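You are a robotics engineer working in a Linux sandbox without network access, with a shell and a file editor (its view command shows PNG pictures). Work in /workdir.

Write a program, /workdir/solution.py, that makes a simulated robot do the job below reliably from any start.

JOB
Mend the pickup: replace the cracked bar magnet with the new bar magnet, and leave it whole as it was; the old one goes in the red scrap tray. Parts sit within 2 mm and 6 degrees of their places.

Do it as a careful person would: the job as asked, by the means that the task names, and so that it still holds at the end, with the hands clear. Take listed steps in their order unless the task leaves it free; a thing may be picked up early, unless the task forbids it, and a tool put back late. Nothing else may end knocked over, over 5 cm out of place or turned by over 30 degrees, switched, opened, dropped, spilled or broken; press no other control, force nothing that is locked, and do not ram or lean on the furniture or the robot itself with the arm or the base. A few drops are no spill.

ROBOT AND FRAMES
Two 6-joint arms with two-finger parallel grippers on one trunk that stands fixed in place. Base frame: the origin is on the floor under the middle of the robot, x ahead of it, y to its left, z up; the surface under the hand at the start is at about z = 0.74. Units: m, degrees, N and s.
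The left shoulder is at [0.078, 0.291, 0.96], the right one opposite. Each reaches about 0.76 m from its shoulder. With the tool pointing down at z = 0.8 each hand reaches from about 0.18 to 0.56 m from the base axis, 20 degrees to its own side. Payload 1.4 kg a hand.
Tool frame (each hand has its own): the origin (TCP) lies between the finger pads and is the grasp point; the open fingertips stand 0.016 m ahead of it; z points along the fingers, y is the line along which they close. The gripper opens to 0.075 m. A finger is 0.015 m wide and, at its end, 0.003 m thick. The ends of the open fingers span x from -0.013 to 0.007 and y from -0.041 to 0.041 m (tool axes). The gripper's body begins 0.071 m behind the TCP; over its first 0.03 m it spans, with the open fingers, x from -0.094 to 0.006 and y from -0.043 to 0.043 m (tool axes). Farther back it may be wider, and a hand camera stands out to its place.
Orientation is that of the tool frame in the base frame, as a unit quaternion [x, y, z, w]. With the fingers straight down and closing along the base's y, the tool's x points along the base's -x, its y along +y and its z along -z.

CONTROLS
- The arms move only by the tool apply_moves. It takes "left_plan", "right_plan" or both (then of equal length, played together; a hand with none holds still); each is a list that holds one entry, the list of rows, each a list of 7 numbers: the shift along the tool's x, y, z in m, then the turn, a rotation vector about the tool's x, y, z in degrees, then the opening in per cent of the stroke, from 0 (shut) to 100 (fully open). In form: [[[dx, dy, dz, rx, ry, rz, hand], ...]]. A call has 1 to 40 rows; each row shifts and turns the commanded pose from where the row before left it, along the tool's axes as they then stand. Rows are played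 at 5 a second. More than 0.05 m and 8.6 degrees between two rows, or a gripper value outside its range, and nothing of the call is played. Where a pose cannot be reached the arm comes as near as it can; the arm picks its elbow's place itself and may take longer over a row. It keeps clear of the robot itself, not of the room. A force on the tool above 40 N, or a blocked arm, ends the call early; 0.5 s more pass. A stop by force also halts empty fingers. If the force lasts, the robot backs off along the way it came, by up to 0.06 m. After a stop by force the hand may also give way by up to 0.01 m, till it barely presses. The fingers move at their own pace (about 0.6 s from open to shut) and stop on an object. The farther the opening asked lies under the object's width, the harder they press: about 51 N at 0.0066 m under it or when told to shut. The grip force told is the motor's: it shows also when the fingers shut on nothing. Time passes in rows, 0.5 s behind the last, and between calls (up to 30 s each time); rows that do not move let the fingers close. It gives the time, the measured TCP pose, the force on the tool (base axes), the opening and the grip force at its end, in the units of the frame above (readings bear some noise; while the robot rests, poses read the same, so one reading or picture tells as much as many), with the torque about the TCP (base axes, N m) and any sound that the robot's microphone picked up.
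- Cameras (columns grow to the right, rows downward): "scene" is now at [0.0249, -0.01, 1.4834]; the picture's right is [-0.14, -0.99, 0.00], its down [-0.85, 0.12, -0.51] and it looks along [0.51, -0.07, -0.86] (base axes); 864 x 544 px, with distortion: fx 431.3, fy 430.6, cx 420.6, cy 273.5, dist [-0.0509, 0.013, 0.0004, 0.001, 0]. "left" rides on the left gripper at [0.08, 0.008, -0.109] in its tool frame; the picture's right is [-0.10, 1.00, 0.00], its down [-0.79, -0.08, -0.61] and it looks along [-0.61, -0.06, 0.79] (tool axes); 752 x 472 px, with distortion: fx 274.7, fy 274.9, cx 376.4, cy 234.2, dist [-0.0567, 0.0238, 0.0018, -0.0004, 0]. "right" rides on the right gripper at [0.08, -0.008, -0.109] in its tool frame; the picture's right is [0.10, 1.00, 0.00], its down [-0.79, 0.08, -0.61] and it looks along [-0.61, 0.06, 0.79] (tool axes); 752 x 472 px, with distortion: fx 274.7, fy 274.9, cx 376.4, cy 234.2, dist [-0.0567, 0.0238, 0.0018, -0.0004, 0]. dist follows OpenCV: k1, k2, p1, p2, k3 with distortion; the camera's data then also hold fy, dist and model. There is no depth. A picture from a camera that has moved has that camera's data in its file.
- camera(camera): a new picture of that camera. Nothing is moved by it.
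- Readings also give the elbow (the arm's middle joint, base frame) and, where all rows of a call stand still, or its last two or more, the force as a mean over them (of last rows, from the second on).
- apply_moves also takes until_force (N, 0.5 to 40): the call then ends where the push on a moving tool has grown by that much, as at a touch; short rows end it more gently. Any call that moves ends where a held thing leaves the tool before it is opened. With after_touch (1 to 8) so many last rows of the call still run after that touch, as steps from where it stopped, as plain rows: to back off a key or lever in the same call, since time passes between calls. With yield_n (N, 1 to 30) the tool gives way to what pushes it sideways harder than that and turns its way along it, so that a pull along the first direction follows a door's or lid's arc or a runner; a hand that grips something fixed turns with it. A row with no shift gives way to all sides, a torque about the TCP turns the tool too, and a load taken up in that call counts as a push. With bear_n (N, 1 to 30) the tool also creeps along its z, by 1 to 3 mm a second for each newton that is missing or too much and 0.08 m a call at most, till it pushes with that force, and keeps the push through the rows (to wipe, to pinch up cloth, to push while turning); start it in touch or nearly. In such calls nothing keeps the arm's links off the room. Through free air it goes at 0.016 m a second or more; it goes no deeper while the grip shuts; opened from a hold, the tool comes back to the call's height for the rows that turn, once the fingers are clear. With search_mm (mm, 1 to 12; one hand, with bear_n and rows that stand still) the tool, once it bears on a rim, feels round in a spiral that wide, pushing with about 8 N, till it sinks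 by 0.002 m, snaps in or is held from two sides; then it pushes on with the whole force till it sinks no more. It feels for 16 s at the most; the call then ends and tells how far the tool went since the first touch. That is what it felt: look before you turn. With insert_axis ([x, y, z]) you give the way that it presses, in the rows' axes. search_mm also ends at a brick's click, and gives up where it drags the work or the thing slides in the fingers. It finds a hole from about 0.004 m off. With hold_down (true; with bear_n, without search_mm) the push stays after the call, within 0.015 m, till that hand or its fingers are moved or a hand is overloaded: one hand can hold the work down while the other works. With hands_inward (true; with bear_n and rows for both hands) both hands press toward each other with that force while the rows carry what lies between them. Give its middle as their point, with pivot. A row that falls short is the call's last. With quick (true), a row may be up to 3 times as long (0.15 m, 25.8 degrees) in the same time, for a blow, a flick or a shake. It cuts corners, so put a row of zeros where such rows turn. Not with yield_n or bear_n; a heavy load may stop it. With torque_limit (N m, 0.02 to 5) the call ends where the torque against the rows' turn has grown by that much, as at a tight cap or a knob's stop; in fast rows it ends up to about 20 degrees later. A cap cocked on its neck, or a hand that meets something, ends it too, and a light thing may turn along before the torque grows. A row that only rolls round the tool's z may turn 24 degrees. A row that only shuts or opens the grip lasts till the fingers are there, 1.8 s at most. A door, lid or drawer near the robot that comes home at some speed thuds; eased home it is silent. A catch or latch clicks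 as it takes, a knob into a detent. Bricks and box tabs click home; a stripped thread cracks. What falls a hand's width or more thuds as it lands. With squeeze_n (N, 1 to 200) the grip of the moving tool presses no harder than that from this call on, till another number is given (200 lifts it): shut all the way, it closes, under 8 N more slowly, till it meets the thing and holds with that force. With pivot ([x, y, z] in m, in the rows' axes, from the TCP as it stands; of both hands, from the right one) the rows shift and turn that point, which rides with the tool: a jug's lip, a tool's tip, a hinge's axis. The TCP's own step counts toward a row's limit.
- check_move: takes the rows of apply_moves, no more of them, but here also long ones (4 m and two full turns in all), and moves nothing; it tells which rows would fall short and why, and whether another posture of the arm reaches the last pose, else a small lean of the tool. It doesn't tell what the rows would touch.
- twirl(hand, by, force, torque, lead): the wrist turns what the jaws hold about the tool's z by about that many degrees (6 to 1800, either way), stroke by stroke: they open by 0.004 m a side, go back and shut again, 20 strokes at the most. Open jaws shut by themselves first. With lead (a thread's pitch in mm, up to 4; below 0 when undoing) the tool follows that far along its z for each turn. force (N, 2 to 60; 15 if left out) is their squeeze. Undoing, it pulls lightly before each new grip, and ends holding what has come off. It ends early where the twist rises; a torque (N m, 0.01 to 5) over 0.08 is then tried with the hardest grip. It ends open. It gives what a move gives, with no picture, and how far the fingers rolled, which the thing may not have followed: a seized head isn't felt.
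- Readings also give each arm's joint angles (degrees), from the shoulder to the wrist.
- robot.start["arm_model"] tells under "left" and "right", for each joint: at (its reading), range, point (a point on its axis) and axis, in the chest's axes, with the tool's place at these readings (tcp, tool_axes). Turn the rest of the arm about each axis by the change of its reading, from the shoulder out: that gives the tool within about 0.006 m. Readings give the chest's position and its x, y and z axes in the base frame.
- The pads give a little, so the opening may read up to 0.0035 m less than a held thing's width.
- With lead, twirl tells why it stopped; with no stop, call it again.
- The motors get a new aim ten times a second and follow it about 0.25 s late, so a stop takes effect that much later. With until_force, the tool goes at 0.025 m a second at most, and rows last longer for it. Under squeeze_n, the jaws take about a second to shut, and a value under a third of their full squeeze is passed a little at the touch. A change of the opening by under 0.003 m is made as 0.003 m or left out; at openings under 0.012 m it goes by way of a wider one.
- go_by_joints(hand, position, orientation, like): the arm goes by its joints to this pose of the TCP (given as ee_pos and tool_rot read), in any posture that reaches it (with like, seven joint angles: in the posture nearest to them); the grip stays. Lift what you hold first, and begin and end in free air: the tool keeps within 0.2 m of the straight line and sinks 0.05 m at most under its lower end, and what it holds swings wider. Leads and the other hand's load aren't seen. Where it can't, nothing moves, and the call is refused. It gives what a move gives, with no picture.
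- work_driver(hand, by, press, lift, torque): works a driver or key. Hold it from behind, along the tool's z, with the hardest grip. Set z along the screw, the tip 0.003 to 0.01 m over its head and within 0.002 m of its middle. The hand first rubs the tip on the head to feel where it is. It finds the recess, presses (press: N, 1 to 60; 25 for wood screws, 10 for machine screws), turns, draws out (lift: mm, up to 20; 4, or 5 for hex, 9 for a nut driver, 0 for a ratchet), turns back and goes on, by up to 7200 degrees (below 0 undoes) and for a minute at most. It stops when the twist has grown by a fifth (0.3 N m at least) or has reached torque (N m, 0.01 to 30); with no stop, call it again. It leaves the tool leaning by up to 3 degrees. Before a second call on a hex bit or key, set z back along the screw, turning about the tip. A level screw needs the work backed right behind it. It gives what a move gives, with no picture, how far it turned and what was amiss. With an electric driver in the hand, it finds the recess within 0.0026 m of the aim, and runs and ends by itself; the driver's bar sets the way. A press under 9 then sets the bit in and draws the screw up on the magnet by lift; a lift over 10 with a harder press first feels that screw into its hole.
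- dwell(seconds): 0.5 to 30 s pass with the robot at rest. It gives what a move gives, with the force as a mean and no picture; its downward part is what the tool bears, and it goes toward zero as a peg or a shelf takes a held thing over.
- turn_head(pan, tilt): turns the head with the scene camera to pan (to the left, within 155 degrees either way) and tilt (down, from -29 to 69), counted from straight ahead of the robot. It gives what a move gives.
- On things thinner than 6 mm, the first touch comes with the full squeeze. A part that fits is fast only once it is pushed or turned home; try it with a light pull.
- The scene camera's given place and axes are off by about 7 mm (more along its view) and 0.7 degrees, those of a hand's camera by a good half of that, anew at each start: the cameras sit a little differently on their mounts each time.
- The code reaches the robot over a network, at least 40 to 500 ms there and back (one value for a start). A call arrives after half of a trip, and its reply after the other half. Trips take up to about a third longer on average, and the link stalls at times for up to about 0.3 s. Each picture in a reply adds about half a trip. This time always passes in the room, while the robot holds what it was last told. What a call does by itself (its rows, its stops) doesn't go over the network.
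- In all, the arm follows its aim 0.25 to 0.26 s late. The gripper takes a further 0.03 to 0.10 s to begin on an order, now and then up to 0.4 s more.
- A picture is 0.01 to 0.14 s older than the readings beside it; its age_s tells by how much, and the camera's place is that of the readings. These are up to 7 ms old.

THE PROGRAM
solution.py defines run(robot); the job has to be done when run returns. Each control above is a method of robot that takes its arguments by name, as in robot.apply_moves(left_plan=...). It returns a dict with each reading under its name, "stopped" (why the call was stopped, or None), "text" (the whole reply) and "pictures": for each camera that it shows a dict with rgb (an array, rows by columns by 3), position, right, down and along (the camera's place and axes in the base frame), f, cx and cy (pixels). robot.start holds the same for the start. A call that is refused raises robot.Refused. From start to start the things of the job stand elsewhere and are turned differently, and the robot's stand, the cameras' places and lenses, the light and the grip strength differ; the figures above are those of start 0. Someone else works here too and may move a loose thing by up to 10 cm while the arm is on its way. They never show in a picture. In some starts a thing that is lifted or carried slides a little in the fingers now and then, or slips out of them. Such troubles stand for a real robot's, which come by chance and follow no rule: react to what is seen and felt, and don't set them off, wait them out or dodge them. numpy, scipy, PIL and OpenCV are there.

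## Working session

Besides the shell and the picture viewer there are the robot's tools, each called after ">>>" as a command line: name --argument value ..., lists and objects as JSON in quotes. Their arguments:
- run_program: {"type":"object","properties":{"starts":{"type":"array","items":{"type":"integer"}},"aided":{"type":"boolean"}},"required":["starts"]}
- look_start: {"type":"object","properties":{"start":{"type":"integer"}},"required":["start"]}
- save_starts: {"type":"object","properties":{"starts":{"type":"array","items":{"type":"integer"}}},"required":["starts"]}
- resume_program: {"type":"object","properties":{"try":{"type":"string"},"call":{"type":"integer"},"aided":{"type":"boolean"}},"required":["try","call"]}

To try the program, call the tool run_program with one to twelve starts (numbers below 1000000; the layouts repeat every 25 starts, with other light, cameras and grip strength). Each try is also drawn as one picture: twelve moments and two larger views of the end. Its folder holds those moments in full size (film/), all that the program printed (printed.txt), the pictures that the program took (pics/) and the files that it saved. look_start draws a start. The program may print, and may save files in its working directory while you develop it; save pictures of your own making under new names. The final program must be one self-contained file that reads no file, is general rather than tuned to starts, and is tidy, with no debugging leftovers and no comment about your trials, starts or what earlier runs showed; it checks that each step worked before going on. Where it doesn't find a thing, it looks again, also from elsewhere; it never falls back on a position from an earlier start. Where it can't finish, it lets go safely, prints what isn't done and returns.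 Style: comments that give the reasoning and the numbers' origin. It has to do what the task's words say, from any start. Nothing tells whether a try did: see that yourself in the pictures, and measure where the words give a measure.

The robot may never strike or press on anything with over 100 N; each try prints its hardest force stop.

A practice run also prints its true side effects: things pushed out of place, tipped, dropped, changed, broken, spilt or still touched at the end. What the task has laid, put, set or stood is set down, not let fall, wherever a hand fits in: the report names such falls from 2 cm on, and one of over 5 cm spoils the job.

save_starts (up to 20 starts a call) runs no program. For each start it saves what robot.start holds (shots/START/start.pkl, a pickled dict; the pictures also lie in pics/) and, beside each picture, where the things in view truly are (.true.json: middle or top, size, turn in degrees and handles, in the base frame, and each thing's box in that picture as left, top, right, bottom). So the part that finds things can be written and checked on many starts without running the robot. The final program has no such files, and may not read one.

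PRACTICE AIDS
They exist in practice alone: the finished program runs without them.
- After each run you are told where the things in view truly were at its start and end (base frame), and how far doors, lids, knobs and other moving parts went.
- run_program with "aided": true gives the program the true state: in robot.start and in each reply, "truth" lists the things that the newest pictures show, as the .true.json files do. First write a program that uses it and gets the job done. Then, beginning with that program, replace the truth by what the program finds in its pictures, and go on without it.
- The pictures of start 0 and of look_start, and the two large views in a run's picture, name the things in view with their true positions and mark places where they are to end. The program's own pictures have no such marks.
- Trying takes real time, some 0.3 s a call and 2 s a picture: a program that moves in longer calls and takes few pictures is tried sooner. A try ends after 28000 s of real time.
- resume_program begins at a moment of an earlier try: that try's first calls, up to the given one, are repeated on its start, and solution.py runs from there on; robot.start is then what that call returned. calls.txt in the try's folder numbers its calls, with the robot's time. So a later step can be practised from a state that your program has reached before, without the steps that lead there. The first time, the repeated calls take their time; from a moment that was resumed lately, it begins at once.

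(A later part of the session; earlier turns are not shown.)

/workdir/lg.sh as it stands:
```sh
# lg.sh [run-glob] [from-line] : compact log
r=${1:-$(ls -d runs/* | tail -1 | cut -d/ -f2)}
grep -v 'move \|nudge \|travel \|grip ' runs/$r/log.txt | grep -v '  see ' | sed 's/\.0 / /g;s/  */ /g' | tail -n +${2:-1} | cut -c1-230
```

```bash
cd /workdir; for s in 114; do echo == $s; sh lg.sh 080_start$s | grep -v 'steer\|in seat\|SURVEY\|TRANSFER\|INSPECT\|heard\|SLID' | cut -c1-150 | sed -n 14,75p; done; for s in 116 122; do echo == $s; sh lg.sh 080_start$s | grep -v 'steer\|in seat\|SURVEY\|TRANSFER\|INSPECT\|heard\|SLID\|ODD' | cut -c1-150 | sed -n 6,32p; done
```

```text
== 114
 65 167 MADE OUT cover merit 0.85 way 2 480.3 331.5 740 -0 -0 -107.3 TRUE 474 327 z 11 yaw -108 tilt 180.0
 65 167 PICK cracked magnet left lean 10 ends False off 0 way 0 at 554.3 234 769.5 0 0 -89.6
 81 214 LAY 440 0 740 0 0 0.0
 83 222 FAKE SLIP cracked magnet 57
 83 222 TROUBLE the held thing left the tool (fake)
 87 232 ODD cracked magnet TRUE 421 146 z 3 yaw -25 tilt 180.0; cover TRUE 474 327 z 11 yaw -108 tilt 180.0
 90 246 MADE OUT cracked magnet merit 0.93 way 0 431.2 152.2 740 0 0 -24.9 TRUE 421 146 z 3 yaw -25 tilt 180.0
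 93 257 MADE OUT cover merit 0.86 way 2 480.5 331.5 740 -0 -0 -107.4 TRUE 474 327 z 11 yaw -108 tilt 180.0
 93 257 PICK cracked magnet left lean 15 ends False off 0 way 0 at 431.2 152.2 740 0 0 -24.9
107 299 LAY 440 0 740 0 0 0.0
118 320 PICK cracked magnet right lean 30 ends False off 0 way 0 at 439 1.4 740 0 0 -0.1
123 343 TROUBLE the right hand does not see the cracked magnet where it was
128 357 ODD cracked magnet TRUE 428 -74 z 3 yaw -1 tilt 180.0; cover TRUE 474 327 z 11 yaw -108 tilt 180.0
131 371 MADE OUT cover merit 0.86 way 2 480.5 331.5 740 -0 -0 -107.4 TRUE 474 327 z 11 yaw -108 tilt 180.0
131 371 PICK cracked magnet right lean 25 ends False off 0 way 0 at 438.9 -70.9 740 0 0 -0.4
137 404 TROUBLE the right hand does not see the cracked magnet where it was
142 417 ODD cracked magnet TRUE 428 -74 z 3 yaw -1 tilt 180.0; cover TRUE 474 327 z 11 yaw -108 tilt 180.0
145 431 MADE OUT cracked magnet merit 0.82 way 0 533.9 -58.1 740 0 0 -90 TRUE 428 -74 z 3 yaw -1 tilt 180.0
149 450 MADE OUT cover merit 0.85 way 2 480.8 331.4 740 -0 -0 -107.3 TRUE 474 327 z 11 yaw -108 tilt 180.0
149 450 PICK new magnet left lean 10 ends False off 0 way 0 at 426.7 90.2 740 -0 -0 -115.2
166 490 INSERT
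168 499 FAKE SLIP new magnet 27
168 499 TROUBLE the held thing left the tool (fake)
174 511 ODD cracked magnet TRUE 428 -74 z 3 yaw -1 tilt 180.0; cover TRUE 474 327 z 11 yaw -108 tilt 180.0
177 525 MADE OUT new magnet merit 0.79 way 0 432.8 119.2 740 -0 -0 -145 TRUE 424 111 z 3 yaw -145 tilt 0.0
180 538 MADE OUT cover merit 0.86 way 2 480.4 331.5 740 -0 -0 -107.4 TRUE 474 327 z 11 yaw -108 tilt 180.0
180 538 PICK cracked magnet right lean 30 ends False off 0 way 0 at 439 -70.9 740 0 0 179.8
186 565 TROUBLE the right hand does not see the cracked magnet where it was
191 578 ODD cracked magnet TRUE 428 -74 z 3 yaw -1 tilt 180.0; cover TRUE 474 327 z 11 yaw -108 tilt 180.0
194 594 MADE OUT cracked magnet merit 0.77 way 0 533.9 -57.9 740 0 0 -89.8 TRUE 428 -74 z 3 yaw -1 tilt 180.0
198 612 MADE OUT cover merit 0.86 way 2 480.3 331.4 740 -0 -0 -107.4 TRUE 474 327 z 11 yaw -108 tilt 180.0
198 612 PICK new magnet left lean 15 ends False off 0 way 0 at 433.5 114.2 740 -0 -0 -145.0
215 651 INSERT
231 680 LANDED 0.5 0.3 0.1 0 -0.6 -0.4 TRUE 545 230 z 33 yaw 90 tilt 1.0
235 686 PICK bobbin left lean 15 ends False off 0 way 0 at 483.9 222.1 740 0 0 -89.9
252 714 INSERT
273 746 LANDED 0.7 0.3 0.7 -0.6 0.3 -0.2 TRUE 545 229 z 43 yaw -90 tilt 1.0
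277 752 PICK cover left lean 45 ends False off 24 way 2 at 480.3 331.4 740 -0 -0 -107.4
294 786 LAY 440 160.6 788.5 -83.7 -83.7 -58.6
302 813 LEAN OVER
310 832 MADE OUT cover merit 0.94 way 0 416.7 205 740 0 0 -87.8 TRUE 409 201 z 11 yaw 92 tilt 0.0
310 832 PICK cover left lean 10 ends False off 0 way 0 at 416.7 205 740 0 0 -87.8
327 869 INSERT
342 896 LANDED 0 0.5 1 -0.7 0.2 -0.3 TRUE 546 230 z 41 yaw 90 tilt 1.0
358 945 ODD cracked magnet TRUE 428 -74 z 3 yaw -1 tilt 180.0
358 945 PICK cracked magnet right lean 25 ends False off 0 way 0 at 439 -70.9 740 0 0 179.9
363 973 TROUBLE the right hand does not see the cracked magnet where it was
368 987 ODD cracked magnet TRUE 428 -74 z 3 yaw -1 tilt 180.0
371 1003 MADE OUT cracked magnet merit 0.78 way 0 534.3 -58.4 740 0 0 -90 TRUE 428 -74 z 3 yaw -1 tilt 180.0
374 1017 ODD cracked magnet TRUE 428 -74 z 3 yaw -1 tilt 180.0
374 1017 PICK cracked magnet right lean 30 ends False off 0 way 0 at 439 -71 740 0 0 179.8
379 1046 TROUBLE the right hand does not see the cracked magnet where it was
384 1060 ODD cracked magnet TRUE 428 -74 z 3 yaw -1 tilt 180.0
387 1076 MADE OUT cracked magnet merit 0.78 way 0 533.7 -57.9 740 -0 -0 -90.2 TRUE 428 -74 z 3 yaw -1 tilt 180.0
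390 1090 ODD cracked magnet TRUE 428 -74 z 3 yaw -1 tilt 180.0
390 1090 PICK cracked magnet right lean 25 ends False off 0 way 0 at 439 -70.9 740 0 0 179.7
395 1119 TROUBLE the right hand does not see the cracked magnet where it was
400 1133 ODD cracked magnet TRUE 428 -74 z 3 yaw -1 tilt 180.0
403 1148 MADE OUT cracked magnet merit 0.74 way 0 534.4 -58.7 740 0 0 -89.6 TRUE 428 -74 z 3 yaw -1 tilt 180.0
406 1162 ODD cracked magnet TRUE 428 -74 z 3 yaw -1 tilt 180.0
406 1162 END cpu 305
== 116
 83 155 LAY 495.2 -110.4 744 0 0 -45.1
 84 159 FAKE SLIP cracked magnet 32
 84 159 TROUBLE the held thing left the tool (fake)
 91 183 MADE OUT cracked magnet merit 0.00 way 0 0 0 0 0 0 0 TRUE 501 170 z 41 yaw -113 tilt 18.0
 94 191 MADE OUT cracked magnet merit 0.00 way 0 0 0 0 0 0 0 TRUE 501 170 z 41 yaw -113 tilt 18.0
 97 203 MADE OUT cracked magnet merit 0.00 way 0 0 0 0 0 0 0 TRUE 501 170 z 41 yaw -113 tilt 18.0
100 211 MADE OUT cracked magnet merit 0.00 way 0 0 0 0 0 0 0 TRUE 501 170 z 41 yaw -113 tilt 18.0
100 211 TROUBLE the cracked magnet cannot be found
106 237 MADE OUT cracked magnet merit 0.00 way 0 0 0 0 0 0 0 TRUE 501 170 z 41 yaw -113 tilt 18.0
111 260 MADE OUT cracked magnet merit 0.00 way 0 0 0 0 0 0 0 TRUE 501 170 z 41 yaw -113 tilt 18.0
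116 282 MADE OUT cracked magnet merit 0.00 way 0 0 0 0 0 0 0 TRUE 501 170 z 41 yaw -113 tilt 18.0
119 291 MADE OUT cracked magnet merit 0.00 way 0 0 0 0 0 0 0 TRUE 501 170 z 41 yaw -113 tilt 18.0
119 291 TROUBLE the cracked magnet cannot be found
126 322 MADE OUT cracked magnet merit 0.33 way 0 612 57.8 740 0 0 175.6 TRUE 501 170 z 41 yaw -113 tilt 18.0
131 345 MADE OUT cracked magnet merit 0.47 way 0 495.2 167.8 771.6 -13.4 -0.7 -112.4 TRUE 501 170 z 41 yaw -113 tilt 18.0
137 364 MADE OUT cracked magnet merit 0.00 way 0 0 0 0 0 0 0 TRUE 501 170 z 41 yaw -113 tilt 18.0
142 378 MADE OUT cracked magnet merit 0.52 way 0 490.9 159.6 775.7 13.9 -38.4 -106.5 TRUE 501 170 z 41 yaw -113 tilt 18.0
142 378 PICK cracked magnet left lean 30 ends False off 0 way 0 at 490.9 159.6 775.7 13.9 -38.4 -106.5
147 406 TROUBLE the left hand does not see the cracked magnet where it was
159 450 MADE OUT cracked magnet merit 0.37 way 0 486.7 175.3 769.5 -0 -0 -90.4 TRUE 501 170 z 41 yaw -113 tilt 18.0
162 463 MADE OUT cracked magnet merit 0.51 way 0 491.7 162.7 776.3 12.3 -39.5 -107.4 TRUE 501 170 z 41 yaw -113 tilt 18.0
165 475 MADE OUT cracked magnet merit 0.38 way 1 531.9 150.7 740 0 0 88.8 TRUE 501 170 z 41 yaw -113 tilt 18.0
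168 482 MADE OUT cracked magnet merit 0.00 way 0 0 0 0 0 0 0 TRUE 501 170 z 41 yaw -113 tilt 18.0
168 482 PICK cracked magnet left lean 30 ends False off 0 way 0 at 491.7 162.7 776.3 12.3 -39.5 -107.4
185 528 TROUBLE the fingers missed the cracked magnet
193 557 MADE OUT cracked magnet merit 0.77 way 0 533.3 149.4 740 -0 -0 -94.3 TRUE 542 156 z 3 yaw -94 tilt 0.0
193 557 TROUBLE neither hand can get at the cracked magnet
== 122
 96 200 LAY 440 90 740 0 0 45.0
 99 208 FAKE SLIP cracked magnet 5
 99 208 TROUBLE the held thing left the tool (fake)
106 234 MADE OUT cracked magnet merit 0.37 way 0 578.1 33.6 751.2 -35.8 32.5 -96.1 TRUE 562 80 z 33 yaw -92 tilt 153.0
109 247 MADE OUT cracked magnet merit 0.00 way 0 0 0 0 0 0 0 TRUE 562 80 z 33 yaw -92 tilt 153.0
112 259 MADE OUT cracked magnet merit 0.44 way 0 581.1 32.7 748.1 -36.6 32.4 -95.8 TRUE 562 80 z 33 yaw -92 tilt 153.0
115 268 MADE OUT cracked magnet merit 0.34 way 0 578.8 22.1 750.2 -36.4 33.6 -94.6 TRUE 562 80 z 33 yaw -92 tilt 153.0
115 268 TROUBLE neither hand can get at the cracked magnet
125 312 MADE OUT cracked magnet merit 0.34 way 1 593.7 28.3 740 -0 -0 -92.9 TRUE 562 80 z 33 yaw -92 tilt 153.0
128 319 MADE OUT cracked magnet merit 0.55 way 0 574.7 36.8 755 -34.9 33.5 -89.8 TRUE 562 80 z 33 yaw -92 tilt 153.0
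131 327 MADE OUT cracked magnet merit 0.57 way 0 566.7 50.1 762.1 -34.7 31.7 -92.3 TRUE 562 80 z 33 yaw -92 tilt 153.0
134 334 MADE OUT cracked magnet merit 0.60 way 0 564.4 50.1 764.2 -32.6 33.1 -86.4 TRUE 562 80 z 33 yaw -92 tilt 153.0
134 334 TROUBLE neither hand can get at the cracked magnet
140 363 MADE OUT cracked magnet merit 0.33 way 1 596.2 51 739.8 0.9 -1.7 -93.2 TRUE 562 80 z 33 yaw -92 tilt 153.0
143 371 MADE OUT cracked magnet merit 0.41 way 0 587.4 57.4 740 -0 -0 -92.1 TRUE 562 80 z 33 yaw -92 tilt 153.0
146 379 MADE OUT cracked magnet merit 0.34 way 0 584.4 29.4 745.9 -37 30.2 -100.3 TRUE 562 80 z 33 yaw -92 tilt 153.0
149 387 MADE OUT cracked magnet merit 0.38 way 0 587.7 74.8 740 -0 -0 -93 TRUE 562 80 z 33 yaw -92 tilt 153.0
149 387 DRAG cracked magnet left lean 30 by 1.5 95 0 0 0 0.0
161 412 TROUBLE the left hand does not see the cracked magnet where it was
170 445 MADE OUT cracked magnet merit 0.63 way 0 577.1 68.1 753.4 -29.2 32.1 -83 TRUE 562 80 z 33 yaw -92 tilt 153.0
170 445 TROUBLE neither hand can get at the cracked magnet
176 476 MADE OUT cracked magnet merit 0.36 way 0 540.8 64.8 769.5 -0 -0 -90.9 TRUE 562 80 z 33 yaw -92 tilt 153.0
179 484 MADE OUT cracked magnet merit 0.37 way 0 583.8 54.7 740 -0 -0 -92.8 TRUE 562 80 z 33 yaw -92 tilt 153.0
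182 492 MADE OUT cracked magnet merit 0.00 way 0 0 0 0 0 0 0 TRUE 562 80 z 33 yaw -92 tilt 153.0
185 499 MADE OUT cracked magnet merit 0.46 way 1 603.6 71.8 740 0 0 88.6 TRUE 562 80 z 33 yaw -92 tilt 153.0
185 499 DRAG cracked magnet left lean 45 by -1.5 -95 0 0 0 0.0
194 521 TROUBLE the left hand does not see the cracked magnet where it was
```

```bash
cd /workdir && awk '($1>=131 && $1<=145)||($1>=374&&$1<=379)' runs/080_start114/log.txt | sed 's/  */ /g' | cut -c1-170 | grep -v 'grip\|SURVEY\|ODD' | head -40; python3 dev/ov.py 080_start114 3 1.3 137:176,20,576,340 379:176,20,576,340 145:176,20,576,340
```

```text
131 371 see board 0.89 2.4 -0.7 -6.0 -0.1 0.1 -0.3
131 371 in seat cover 0.21
131 371 MADE OUT cover merit 0.86 way 2 480.5 331.5 740.0 -0.0 -0.0 -107.4 TRUE 474.0 327.0 z 11.0 yaw -108.0 tilt 180.0
131 371 TRANSFER cracked magnet -> tray
131 371 PICK cracked magnet right lean 25 ends False off 0 way 0 at 438.9 -70.9 740.0 0.0 0.0 -0.4
132 388 travel left err 8.9 4.9 5.0 0.6 -1.7 -1.1
133 394 travel right err 17.4 4.1 20.8 -0.7 1.6 0.8
135 401 see magnet 0.90 8.1 1.3 14.6 -0.0 0.0 -0.4
137 404 TROUBLE the right hand does not see the cracked magnet where it was
137 404 steer m0.22 tilt -1.3 1.8 elbow 99
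139 409 move 0.0 1.3 54.4 | 0.0 0.0 -0.0 left -0.6 -1.3 1.4 | 0.2 -0.1 -0.3 F -0.4 0.0 -1.8
139 409 travel right err 17.4 4.1 6.2 -0.7 1.6 0.8
142 417 INSPECT cracked magnet 439.0 -70.9 740.0 0.0 0.0 -0.4
142 417 travel right err 17.4 4.1 6.2 -0.7 1.6 0.8
145 431 see tray 0.68 0.7 0.9 -1.6 -0.4 -0.1 0.8
145 431 in seat cracked magnet 0.12
145 431 MADE OUT cracked magnet merit 0.82 way 0 533.9 -58.1 740.0 0.0 0.0 -90.0 TRUE 428.0 -74.0 z 3.0 yaw -1.0 tilt 180.0
145 431 INSPECT cover 482.1 329.9 740.0 -0.0 -0.0 -108.3
145 431 travel right err 15.6 6.5 6.9 -0.6 1.3 -0.0
374 1017 TRANSFER cracked magnet -> tray
374 1017 PICK cracked magnet right lean 30 ends False off 0 way 0 at 439.0 -71.0 740.0 0.0 0.0 179.8
375 1036 travel right err 16.5 5.3 5.7 -0.4 1.1 0.3
377 1043 see magnet 0.80 -12.7 -2.4 -0.7 -0.0 -0.0 -0.9
379 1046 TROUBLE the right hand does not see the cracked magnet where it was
379 1046 steer m0.19 tilt -2.2 3.0 elbow 102
```

View /workdir/pics/m1.png

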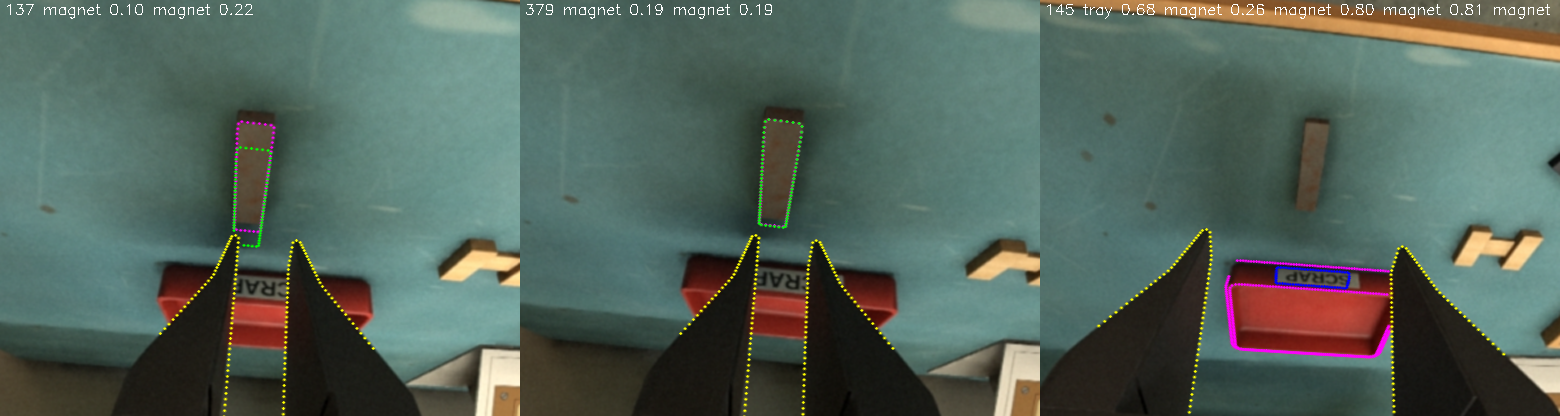

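```bash
cd /workdir && ls && wc -l src/*.py && cat /tmp/k5.py && cat dev/ov.py && cat mk.sh
```

```text
dev
lf.sh
lg.sh
mk.sh
pics
runs
shots
sm.sh
solution.py
src
src_v6
start0
tab.py
  160 src/a_geom.py
   68 src/b_shapes.py
  174 src/c_pic.py
  257 src/d_arm.py
  147 src/e_survey.py
  249 src/f_bench.py
  624 src/g_job.py
 1679 total
src=open('/workdir/dev/ov.py').read().split("if __name__")[0];exec(src)
F,files=load('079_start124');ims=[]
for c in 285,297:
    f=[f for f in F if f[0] and int(f[0].split('_')[0])==c][0]
    p=pic_of(f,files[c]);v=Survey(p);e=f[2]
    col=v.grey|v.colour('bobbin')|~v.unclaimed
    for d in FAR,2*FAR:
        r=p.locate(BOBBIN,e,d,200,col);print(c,mmdeg(inv(e)@r[0]),r[1])
    r0=p.locate(BOBBIN,e,FAR,100);print('  no colour',mmdeg(inv(e)@r0[0]),r0[1])
    g=v.patches(v.colour('bobbin'),*BOBBIN.size[:2],.006,2,e[:2,3]);print('  patches',[(mmdeg(inv(e)@aligned(x,e)),s) for x,s in g])
    ims.append(draw(p,[(BOBBIN,e),(BOBBIN,r[0])],(235,40,515,320),2))
sheet(ims,2)
# ov.py run cols zoom call[:crop]...
exec(open('/workdir/dev/u.py').read())
def load(run):
    run=glob.glob(f'/workdir/runs/{run}')[0];F=pickle.load(open(run+'/fits.pkl','rb'))
    calls=[int(l.split()[0]) for l in open(run+'/calls.txt') if 'camera' in l]
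    files=[f for f in sorted(glob.glob(run+'/pics/*.png'),key=lambda f:int(os.path.basename(f).split('_')[0])) if '/000_' not in f]
    return F,dict(zip(calls[::-1],files[::-1]))
SH={'heldbob':BOBBIN.close,'board':BARE_BOARD,'heldcover':HELD_COVER,**THINGS,**{n.split()[-1]+('','/side','/down')[k]:p for n,v in PARTS.items() for k,p in enumerate(v)},**{f'P{k}':pickup(*WHOLE[:k]) for k in range(4)}}
def pic_of(f,file):
    p=Picture(loadpic(file),f[5]);p.in_front=[(Shape(x),P,m) for x,P,m in f[6]];return p
if __name__=='__main__':
    F,files=load(sys.argv[1]);ims=[];z=float(sys.argv[3])
    for a in sys.argv[4:]:
        c,*cr=a.split(':');c=int(c);cr=tuple(map(int,cr[0].split(','))) if cr else (235,40,515,320)
        fs=[f for f in F if f[0] and int(f[0].split('_')[0])==c]
        p=Picture(loadpic(files[c]));im=draw(p,[],cr,z,f'{c} '+' '.join('%s %.2f'%(f[1],f[4]) for f in fs))
        for k,f in enumerate(fs[:3]):
            p=pic_of(f,files[c]);B=SH[f[1]] if f[7] is None else Shape(f[7]);it=[(B,f[3])]
            L=[p.project(f[3],p.visible_edges(B,f[3])[0])]
            if k==0 and p.in_front and p.size[0]<800:
                B,P,_=p.in_front[0];keep=p.in_front;p.in_front=[];L.append(p.project(P,p.visible_edges(B,P)[0]))
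            for j,U in enumerate(L):
                for u in (U-cr[:2]+.5)*z-.5:
                    if np.abs(u).max()<1e4: cv2.circle(im,(int(u[0]*16),int(u[1]*16)),13,(255,255,0) if j else [(255,0,255),(0,255,0),(0,0,255)][k%3],-1,cv2.LINE_AA,4)
        ims.append(im)
    sheet(ims,int(sys.argv[2]))
cd /workdir; cat src/*.py dev/hook.py > solution.py
if [ -n "$1" ]; then python3 -c "
import pickle,base64;S=pickle.load(open('runs/$1/states.pkl','rb'))
if $2 not in S:print(sorted(S))
print('_RESUME=%r;_CALL=$2;_GO_ON=${3:-0}'%base64.b64encode(S[$2]),file=open('solution.py','a'))"; fi
[ -n "$4" ] && cat $4 >> solution.py
python3 -c "import ast;ast.parse(open('solution.py').read())"
```

```bash
cd /workdir && cat src/a_geom.py src/b_shapes.py src/c_pic.py
```

```text
"""Mend the pickup: swap its cracked bar magnet for the new one, and put it together again.

The head's camera maps the table. The cover, the bobbin and the cracked magnet then come off in turn, and the
new magnet, the bobbin and the cover go on. The motors tell a hand's pose only to some millimetres and degrees,
so each hand is steered by its own camera: a known shape is fitted to the edges in the picture, which gives
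the hand's true pose against that thing.

Every step is checked by the grip's width, by touch, by sound or by a look. After any trouble the hands are
emptied, the table is surveyed anew, and the next move is chosen from what then lies where.
"""
from collections import Counter
from contextlib import suppress
from functools import cache
from itertools import islice

import cv2
import numpy as np
from numpy.linalg import inv, norm
from scipy.spatial import ConvexHull
from scipy.spatial.transform import Rotation

MM = 0.001
DEG = np.pi / 180
ENDS = (1, -1)
TABLE = 0.74  # height of the table top, from the task


class Trouble(Exception):
    """A step did not work out; the text says what was seen."""


MISHAPS = Trouble, ValueError, LookupError  # also a picture or a posture that the sums cannot cope with


# ---------------------------------------------------------------- poses (4 x 4 matrices)

def frame(position=(0, 0, 0), turn=(0, 0, 0)):
    """The pose with this position (m) and rotation vector (rad)."""
    pose = np.eye(4)
    pose[:3, :3] = cv2.Rodrigues(np.array(turn, float))[0]
    pose[:3, 3] = position
    return pose


def twist(pose):
    """Position and rotation vector of a pose, as six numbers."""
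    return np.r_[pose[:3, 3], Rotation.from_matrix(pose[:3, :3]).as_rotvec()]


def apply(pose, points):
    return points @ pose[:3, :3].T + pose[:3, 3]


def heading(pose):
    """The direction of a thing's long (x) axis, seen from above."""
    return np.arctan2(pose[1, 0], pose[0, 0])


def flat(x, y, yaw, z=TABLE):
    """The pose of a thing that lies level."""
    return frame((x, y, z), (0, 0, yaw))


def levelled(pose, z=TABLE):
    return flat(*pose[:2, 3], heading(pose), z)


def raised(pose, height):
    return frame((0, 0, height)) @ pose


def turned(pose, quarters):
    """The pose after so many quarter turns about its own z."""
    return pose @ frame(turn=(0, 0, quarters * np.pi / 2))


def aligned(pose, other):
    """The pose of a thing that looks the same from both ends, turned so that it heads like the other."""
    return turned(pose, 2 * (pose[:2, 0] @ other[:2, 0] < 0))


def spread(x, y, z, roll, pitch, yaw):
    """How far a pose may be off along and about its own axes, from mm and degrees."""
    return np.r_[np.multiply((x, y, z), MM), np.multiply((roll, pitch, yaw), DEG)]


# ---------------------------------------------------------------- shapes (sizes in mm)

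def ring(half_x, half_y, z, radius=0, at=(0, 0)):
    """A level rectangle with rounded corners, anticlockwise."""
    arc = np.linspace(0, np.pi / 2, 1 if radius == 0 else 4 if radius < 8 else 7)
    points = np.array([(at[0] + i * (half_x - radius) + radius * np.cos(a + k * np.pi / 2),
                        at[1] + j * (half_y - radius) + radius * np.sin(a + k * np.pi / 2), z)
                       for k, (i, j) in enumerate([(1, 1), (-1, 1), (-1, -1), (1, -1)]) for a in arc])
    return points[norm(points - np.roll(points, 1, 0), axis=1) > 1e-6] * MM


def block(half_x, half_y, bottom, top, edges, radius=0, at=(0, 0)):
    """An upright piece of a shape; edges names those of its edges that show well."""
    return ring(half_x, half_y, bottom, radius, at), ring(half_x, half_y, top, radius, at), edges


def disc(radius, z, at):
    """A circle on a face: a hole or a screw head."""
    return block(radius, radius, z, z, "top", radius, at)


def walls(half_x, half_y, height):
    """Four thin walls, which hide things and are kept clear of, but have no edges to look for."""
    return [piece for i in ENDS for piece in (block(0.8, half_y, 0, height, "", at=(half_x * i, 0)),
                                              block(half_x, 0.8, 0, height, "", at=(0, half_y * i)))]


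class Shape:
    """Convex pieces, each spanned between two rings, with points every 2 mm along their edges.

    Of a piece's edges the "top" ones show from all sides; "rim" (the same), "foot" and "side" ones show
    only on its outline, where one of the two faces that meet there is turned to the eye."""

    def __init__(self, pieces, pose=np.eye(4)):
        self.pieces, self.solids, samples = [(apply(pose, a), apply(pose, b), edges) for a, b, edges in pieces], [], []
        for low, high, edges in self.pieces:
            after_low, after_high = np.roll(low, -1, 0), np.roll(high, -1, 0)
            wall = np.cross(after_low - low, high - low)
            up = np.tile(pose[:3, 2], (len(low), 1))
            lines = {"top": zip(high, after_high, 0 * up, 0 * up), "rim": zip(high, after_high, wall, up),
                     "foot": zip(low, after_low, wall, -up), "side": zip(low, high, wall, np.roll(wall, 1, 0))}
            for a, b, face_a, face_b in (line for kind in lines if kind in edges for line in lines[kind]):
                count = max(1, int(norm(b - a) / (2 * MM)))
                samples += [(a + (b - a) * (k + 0.5) / count, (b - a) / norm(b - a), face_a, face_b)
                            for k in range(count)]
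            if (high != low).any() and "hollow" not in edges:
                self.solids.append(np.unique(ConvexHull(np.r_[low, high]).equations.round(7), axis=0))
        self.points, self.along, self.face_a, self.face_b = np.reshape(samples, (-1, 4, 3)).transpose(1, 0, 2)
        self.corners = np.vstack([np.r_[low, high] for low, high, _ in self.pieces])
        self.size = self.corners.max(0)  # half its length, half its width, and its height
        self.close = self  # the shape with what else shows from close by

    def on_side(self):
        """The shape rolled over by a quarter turn, so that its underside faces along y."""
        return Shape(self.pieces, frame((0, self.size[2] / 2, self.size[1]), (np.pi / 2, 0, 0)))

    def hides(self, eye, points, grow):
        """Which points have a piece, grown by so much, between them and the eye."""
        hidden = np.zeros(len(points), bool)
        for planes in self.solids:
            a = planes[:, :3] @ eye + planes[:, 3] - grow
            b = points @ planes[:, :3].T + planes[:, 3] - grow
            cut = a / np.where(a == b, 1e-12, a - b)
            enter = np.where((a > 0) & (b <= 0), cut, 0).max(1)
            leave = np.where((a <= 0) & (b > 0), cut, 1).min(1)
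            hidden |= (enter < leave) & ~((a > 0) & (b > 0)).any(1)
        return hidden

    def distance(self, points):
        """A lower bound, up to 0.05 m, on the distance of the nearest of these points; negative inside."""
        points = points[((points > self.corners.min(0) - 0.05) & (points < self.size + 0.05)).all(1)]
        return min((points @ p[:, :3].T + p[:, 3]).max(1).min(initial=0.05) for p in self.solids)


# All sizes were measured in hand-camera pictures. A thing's frame lies in the middle of its
# underside, with x along its length.
BOARD = [block(70, 34.8, 0, 14.8, "top foot side"), block(47, 20.8, 16, 27.4, "top foot"),
         *(disc(3.9, 15.9, (59.2 * i, 24 * j)) for i in ENDS for j in ENDS)]
BASEPLATE = [block(40.7, 14.9, 28, 29.3, "top", 5.7),
             *(block(4.9, 11.9, 29.5, 36, "top foot side", at=(33.7 * i, 0)) for i in ENDS),  # spacers
             *(block(1.9, 1.9, 36, 43, "side", 1.9, (34.6 * i, 0)) for i in ENDS),  # pins
             *(block(4.9, 1.75, 29.5, 32.8, "top", at=(23.9 * i, 8.65 * j)) for i in ENDS for j in ENDS)]
BARE_BOARD = Shape(BOARD)
MAGNET = Shape([block(27.65, 6.15, 0.35, 5.65, "rim foot side")])  # the outline of a 56 x 12 x 6 bar with eased edges
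POLES = [(9.86 * (k - 2.5), 0) for k in range(6)]  # the bobbin's pole screws, and the cover's holes for them
BOBBIN = Shape([block(40.2, 14.55, 0, 11.3, "rim foot", 13.1)])  # black, so that from afar only its outline shows
BOBBIN.close = Shape([*BOBBIN.pieces, *(disc(2.6, 12.4, at) for at in POLES)])
COVER = Shape([block(43.6, 18, 0, 22, "top foot side", 6.3), *(disc(3.1, 22, at) for at in POLES)])
# The thin cover narrows in a grip, so there only its holes and its ends tell where it is.
HELD_COVER = Shape([block(43.6, 18, 0, 22, "", 6.3), *COVER.pieces[1:],
                    *(block(0, 11, 0, 22, "top foot hollow", at=(43.6 * i, 0)) for i in ENDS)])
# Upside down it shows its rim, and its holes between its walls.
OPEN_COVER = Shape([block(43.6, 18, 0, 22, "top foot side hollow", 6.3), *walls(42.4, 16.8, 22),
                    *(disc(3.1, 1, at) for at in POLES)])
TRAY_OUTLINE = Shape([(ring(63.8, 42.8, 0, 5.5), ring(65, 45, 22, 7.9), "rim foot side hollow")])
TRAY = Shape([*TRAY_OUTLINE.pieces, block(62, 42.3, 23.5, 23.5, "top", 6), *walls(62.8, 42, 22)])
REST = Shape([block(25, 16, 0, 8, "top")])
# The leaflet is an A3 sheet that leans back on a prop; its frame lies 20 mm behind its front foot.
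LEAFLET = Shape([(ring(211, 96.5, 0, at=(0, 76.5)), ring(211, 1, 261, at=(0, 133)), "top foot side")])
# The window sill overhangs the table at the height of a wrist; it is given in the frame of the fixed pickup.
SILL = Shape([block(600, 92, 211, 236, "top foot side", at=(752, 200))])
# The robot keeps a hand's camera 0.17 m ahead of its middle, up to 0.85 m high; it reads that place to 15 mm.
BODY = Shape([block(185, 600, 0, 865, "")])
# The wrist's motor stands out from the last joint's axis, on the side away from the shoulder.
MOTOR = Shape([block(40, 33, -200, -133, "top foot side", at=(-70, 0))])

CRACKED, NEW = "cracked magnet", "new magnet"
THINGS = {"leaflet": LEAFLET, "tray": TRAY, "rest": REST, "sill": SILL, "body": BODY}
# The shapes of each part as it lies upright, on its side and upside down.
UPRIGHT, ON_SIDE, UPSIDE_DOWN = range(3)
PARTS = {"cover": (COVER, COVER.on_side(), OPEN_COVER), "bobbin": (BOBBIN, BOBBIN.on_side(), Shape(BOBBIN.pieces)),
         **dict.fromkeys((NEW, CRACKED), (MAGNET, MAGNET.on_side()))}
SEATS = {NEW: 29.5 * MM, CRACKED: 29.5 * MM, "bobbin": 36 * MM, "cover": 28 * MM}  # heights over the table
WHOLE = [NEW, "bobbin", "cover"]  # from the bottom up, as the leaflet shows them


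@cache
def pickup(*names):
    """The pickup on its board with these parts in place."""
    return Shape(BOARD + BASEPLATE + [(low + (0, 0, SEATS[name]), high + (0, 0, SEATS[name]), edges)
                                      for name in names for low, high, edges in PARTS[name][UPRIGHT].pieces])


def fingers(opening):
    """Both fingers in the tool frame, from their sections (z, x from, x to, thickness)."""
    pieces = []
    for side in ENDS:
        root, bend, tip = (ring((x1 - x0) / 2, t / 2, z, at=((x0 + x1) / 2, side * (opening / MM + t + 0.6) / 2))
                           for z, x0, x1, t in [(-40, -44, 7.1, 18.8), (-12, -26.6, 7, 7.2), (16, -6.8, 6.4, 2.5)])
        pieces += [(root, bend, "side"), (bend, tip, "side top")]
    return Shape(pieces)


@cache
def whole_hand(opening):
    """The fingers with their carriers, the gripper's body, the wrist and the camera, in the tool frame."""
    edges = "top foot side"
    return Shape([*fingers(opening).pieces, block(38, opening / MM / 2 + 38, -71, -52, edges, at=(-31, 0)),
                  block(50, 43, -101, -71, edges, at=(-44, 0)), block(45, 45, -280, -101, edges, 45, (-44, 0)),
                  block(18, 24, -128, -92, edges, at=(83, 0))])


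# ---------------------------------------------------------------- finding a known shape in a picture

class Picture:
    """A picture, and the pose of its camera in the base frame."""

    def __init__(self, data, pose=None):
        self.rgb = cv2.GaussianBlur(data["rgb"].astype(np.float32), (0, 0), 0.6)
        # Grain is mostly one of brightness, so differences of colour count for more at an edge.
        self.vivid = self.rgb + 2 * (self.rgb - self.rgb.mean(2, keepdims=True))
        self.size = np.array(self.rgb.shape[1::-1])
        self.focal = np.array([data["f"], data["fy"]])
        self.centre = np.array([data["cx"], data["cy"]])
        self.dist = np.array(data["dist"], float)
        axes = Rotation.from_matrix(np.array([data["right"], data["down"], data["along"]]).T)
        self.pose = frame(data["position"], axes.as_rotvec()) if pose is None else pose
        self.in_front = []  # (shape, pose, margin) of things that may hide what is sought

    def move(self, pose):
        """The camera turned out to be at this pose; what is in front of it goes along."""
        self.in_front = [(shape, pose @ inv(self.pose) @ place, margin) for shape, place, margin in self.in_front]
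        self.pose = pose

    def project(self, pose, points):
        """The pixels of points that are given in the frame pose."""
        x, y, z = apply(inv(self.pose) @ pose, points).T
        x, y = x / np.maximum(z, 0.01), y / np.maximum(z, 0.01)
        k1, k2, p1, p2, k3 = self.dist
        r = x * x + y * y
        scale = 1 + r * (k1 + r * (k2 + r * k3))
        return np.c_[x * scale + 2 * p1 * x * y + p2 * (r + 2 * x * x),
                     y * scale + 2 * p2 * x * y + p1 * (r + 2 * y * y)] * self.focal + self.centre

    def on_level(self, pixels, z):
        """Where the rays of these pixels meet the height z, as x and y."""
        plain = (np.reshape(pixels, (-1, 1, 2)) - self.centre) / self.focal
        rays = cv2.undistortPoints(plain, np.eye(3), self.dist)[:, 0]
        rays = np.c_[rays, np.ones(len(rays))] @ self.pose[:3, :3].T
        eye = self.pose[:3, 3]
        return eye[:2] + rays[:, :2] * (z - eye[2]) / np.minimum(rays[:, 2:], -1e-3)

    def shows(self, pose, points):
        """Which points lie in the picture with nothing known in front of them."""
        pixels = self.project(pose, points)
        seen = ((pixels > 3) & (pixels < self.size - 4)).all(1)
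        for shape, place, margin in self.in_front:
            back = inv(place)
            seen &= ~shape.hides((back @ self.pose)[:3, 3], apply(back @ pose, points), margin)
        return seen

    def visible_edges(self, shape, pose):
        """The points and directions of the shape's edges that this camera sees."""
        eye = (inv(pose) @ self.pose)[:3, 3]
        view = eye - shape.points
        keep = np.flatnonzero((shape.face_a * view).sum(1) * (shape.face_b * view).sum(1) <= 0)
        keep = keep[~shape.hides(eye, shape.points[keep], -0.2 * MM)]
        keep = keep[self.shows(pose, shape.points[keep])]
        return shape.points[keep], shape.along[keep]

    def edge_normals(self, pose, points, along):
        pixels = self.project(pose, points)
        step = self.project(pose, points + 0.1 * MM * along) - pixels
        return pixels, step[:, ::-1] * (-1, 1) / (norm(step, axis=1)[:, None] + 1e-12)

    def colours(self, pixels):
        return cv2.remap(self.vivid, pixels.astype(np.float32), None, cv2.INTER_LINEAR,
                         borderMode=cv2.BORDER_REPLICATE)

    def nearest_edges(self, pixels, normals, reach):
        """For each pixel the best edge within reach along its normal, and how clear it is (0 to 1)."""
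        steps = np.arange(-reach - 1.5, reach + 1.51, 0.5)
        lines = pixels[:, None] + steps[:, None] * normals[:, None]
        beside = (normals[:, ::-1] * (-1, 1))[:, None]
        profile = sum(self.colours(lines + k * beside) for k in (-1, 0, 1)) / 3
        slope = norm(profile[:, 2:] - profile[:, :-2], axis=2)
        before, here, after, steps = slope[:, :-2], slope[:, 1:-1], slope[:, 2:], steps[2:-2]
        merit = ((here >= before) & (here > after)) * np.sqrt(here) * np.exp(-(steps / reach) ** 2)
        best = np.arange(len(pixels)), merit.argmax(1)
        a, b, c = before[best], here[best], after[best]
        offset = steps[best[1]] + 0.25 * (a - c) / np.minimum(a - 2 * b + c, -1e-6)  # top of a parabola
        clear = (merit[best] > 0) * np.clip((b - 4) / 16, 0, 1)  # grain reaches 4 grey levels a pixel
        return pixels + (clear > 0)[:, None] * offset[:, None] * normals, clear

    def fit(self, shape, pose, expected, doubt, reaches=(4, 2.5, 1.5, 1.5)):
        """Pull the shape's edges onto the picture's, held to the expected pose within its doubt.

        Returns the pose and the share of the visible edges that then lie on an edge."""
        for reach in reaches:
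            points, along = self.visible_edges(shape, pose)
            if len(points) < 15:
                return pose, 0.0
            pixels, normals = self.edge_normals(pose, points, along)
            found, clear = self.nearest_edges(pixels, normals, reach)

            def misfit(trial):
                return ((self.project(trial, points) - found) * normals).sum(1)

            error = misfit(pose)
            slopes = np.array([misfit(pose @ frame(d[:3], d[3:])) - error for d in 1e-5 * np.eye(6)]).T / 1e-5
            off, step = twist(inv(expected) @ pose), np.zeros(6)
            for _ in range(4):
                weight = clear / (1 + ((error + slopes @ step) / (0.3 * reach)) ** 2)
                step = -np.linalg.solve(slopes.T @ (slopes * weight[:, None]) + np.diag(doubt ** -2),
                                        slopes.T @ (weight * error) + off * doubt ** -2)
            pose = pose @ frame(step[:3], step[3:])
        return pose, float(np.mean(np.sqrt(clear) * np.exp(-(misfit(pose) / 0.8) ** 2)))

    def edge_maps(self):
        """How much of an edge there is near each pixel, for eight directions of its normal."""
        dx, dy = (cv2.Sobel(self.vivid, cv2.CV_32F, i, 1 - i, scale=1 / 8) for i in (1, 0))
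        xx, xy, yy = (dx * dx).sum(2), (dx * dy).sum(2), (dy * dy).sum(2)
        turns = np.arange(8, dtype=np.float32) * np.float32(np.pi / 8)
        across = [np.sqrt(np.abs(c * c * xx + 2 * c * s * xy + s * s * yy))
                  for c, s in zip(np.cos(turns), np.sin(turns))]
        pure = [np.maximum(across[k] - 1.5 * across[k - 4], 0) for k in range(8)]
        return np.array([cv2.GaussianBlur(p / (p + 8), (0, 0), 1.2) for p in pure])

    def locate(self, shape, expected, doubt, guesses=60, colour=None):
        """Search for the shape within the doubt about the expected pose; returns what fit returns.

        Each guess at its pose is slid over the picture, and the best few are fitted. As the outline changes
        with the place, the later guesses are made round the best one so far. Given a mask of the shape's
        colour, a match counts only as far as the shape's top lies on that mask."""
        points, along = self.visible_edges(shape, expected)
        if len(points) < 15:
            return expected, 0.0
        middle = points.mean(0)
        few = slice(None, None, 1 + len(points) // 150)
        points, along = points[few], along[few]
        # The shifts square to the line of sight that move the shape by one column and one row.
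        sight = (inv(expected) @ self.pose)[:3, 3] - middle
        rate = (self.project(expected, middle + MM * np.eye(3)) - self.project(expected, middle[None])).T / MM
        per_pixel = inv(np.vstack([rate, sight]))[:, :2]
        half = np.clip(3 * norm(rate * doubt[:3], axis=1), 3, 70).astype(int)
        pad = 140
        if not hasattr(self, "maps"):
            self.maps = np.pad(self.edge_maps(), ((0, 0), (pad, pad), (pad, pad)), constant_values=0.1)
        top = shape.size * [(x, y, 1) for x in np.linspace(-0.7, 0.7, 6) for y in (-0.5, 0.5)]
        colour = None if colour is None else np.pad(colour.astype(np.float32), pad)

        def mean_at(maps, pixels, half_u, half_v):
            pixels = np.clip(pixels.round(), -60, self.size + 60).astype(int) + pad
            return sum(values[v - half_v:v + half_v + 1, u - half_u:u + half_u + 1]
                       for values, (u, v) in zip(maps, pixels)) / len(pixels)

        def in_colour(pose, half_u=0, half_v=0):
            if colour is None:
                return np.ones(1)
            return np.minimum(1, mean_at([colour] * len(top), self.project(pose, top), half_u, half_v) / 0.65)

        def slide(guess, half_u, half_v):
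            pixels, normals = self.edge_normals(expected @ guess, points, along)
            ways = np.round(np.arctan2(normals[:, 1], normals[:, 0]) * 8 / np.pi).astype(int) % 8
            score = mean_at([self.maps[way] for way in ways], pixels, half_u, half_v)
            score = score * in_colour(expected @ guess, half_u, half_v)
            shifts = np.stack(np.meshgrid(np.arange(-half_u, half_u + 1), np.arange(-half_v, half_v + 1)), -1)
            shifts = shifts @ per_pixel.T
            score = score - 0.002 * (((shifts + guess[:3, 3]) / doubt[:3]) ** 2).sum(2)
            best = np.unravel_index(score.argmax(), score.shape)
            return score[best] - 0.002 * np.sum((twist(guess) / doubt)[3:] ** 2), frame(shifts[best]) @ guess

        ranked = [slide(np.eye(4), *half)]
        for k, step in enumerate(np.random.default_rng(0).normal(size=(2 * guesses, 6)) * doubt):
            near = k >= guesses
            start = ranked[k % 5][1] if near else np.eye(4)
            if near:
                step = step * 0.5
                step[:3] = sight * (step[:3] @ sight) / (sight @ sight)
            guess = start @ frame(middle + step[:3], step[3:]) @ frame(-middle)
            ranked = sorted([*ranked, slide(guess, *np.minimum(half, 15 if near else 70))], key=lambda entry: -entry[0])
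        fits = [self.fit(shape, expected @ guess, expected, doubt) for _, guess in ranked[:2 + guesses // 15]]
        return max(((pose, match * in_colour(pose).item()) for pose, match in fits),
                   key=lambda fit: fit[1] - 0.003 * np.sum((twist(inv(expected) @ fit[0]) / doubt) ** 2))
```

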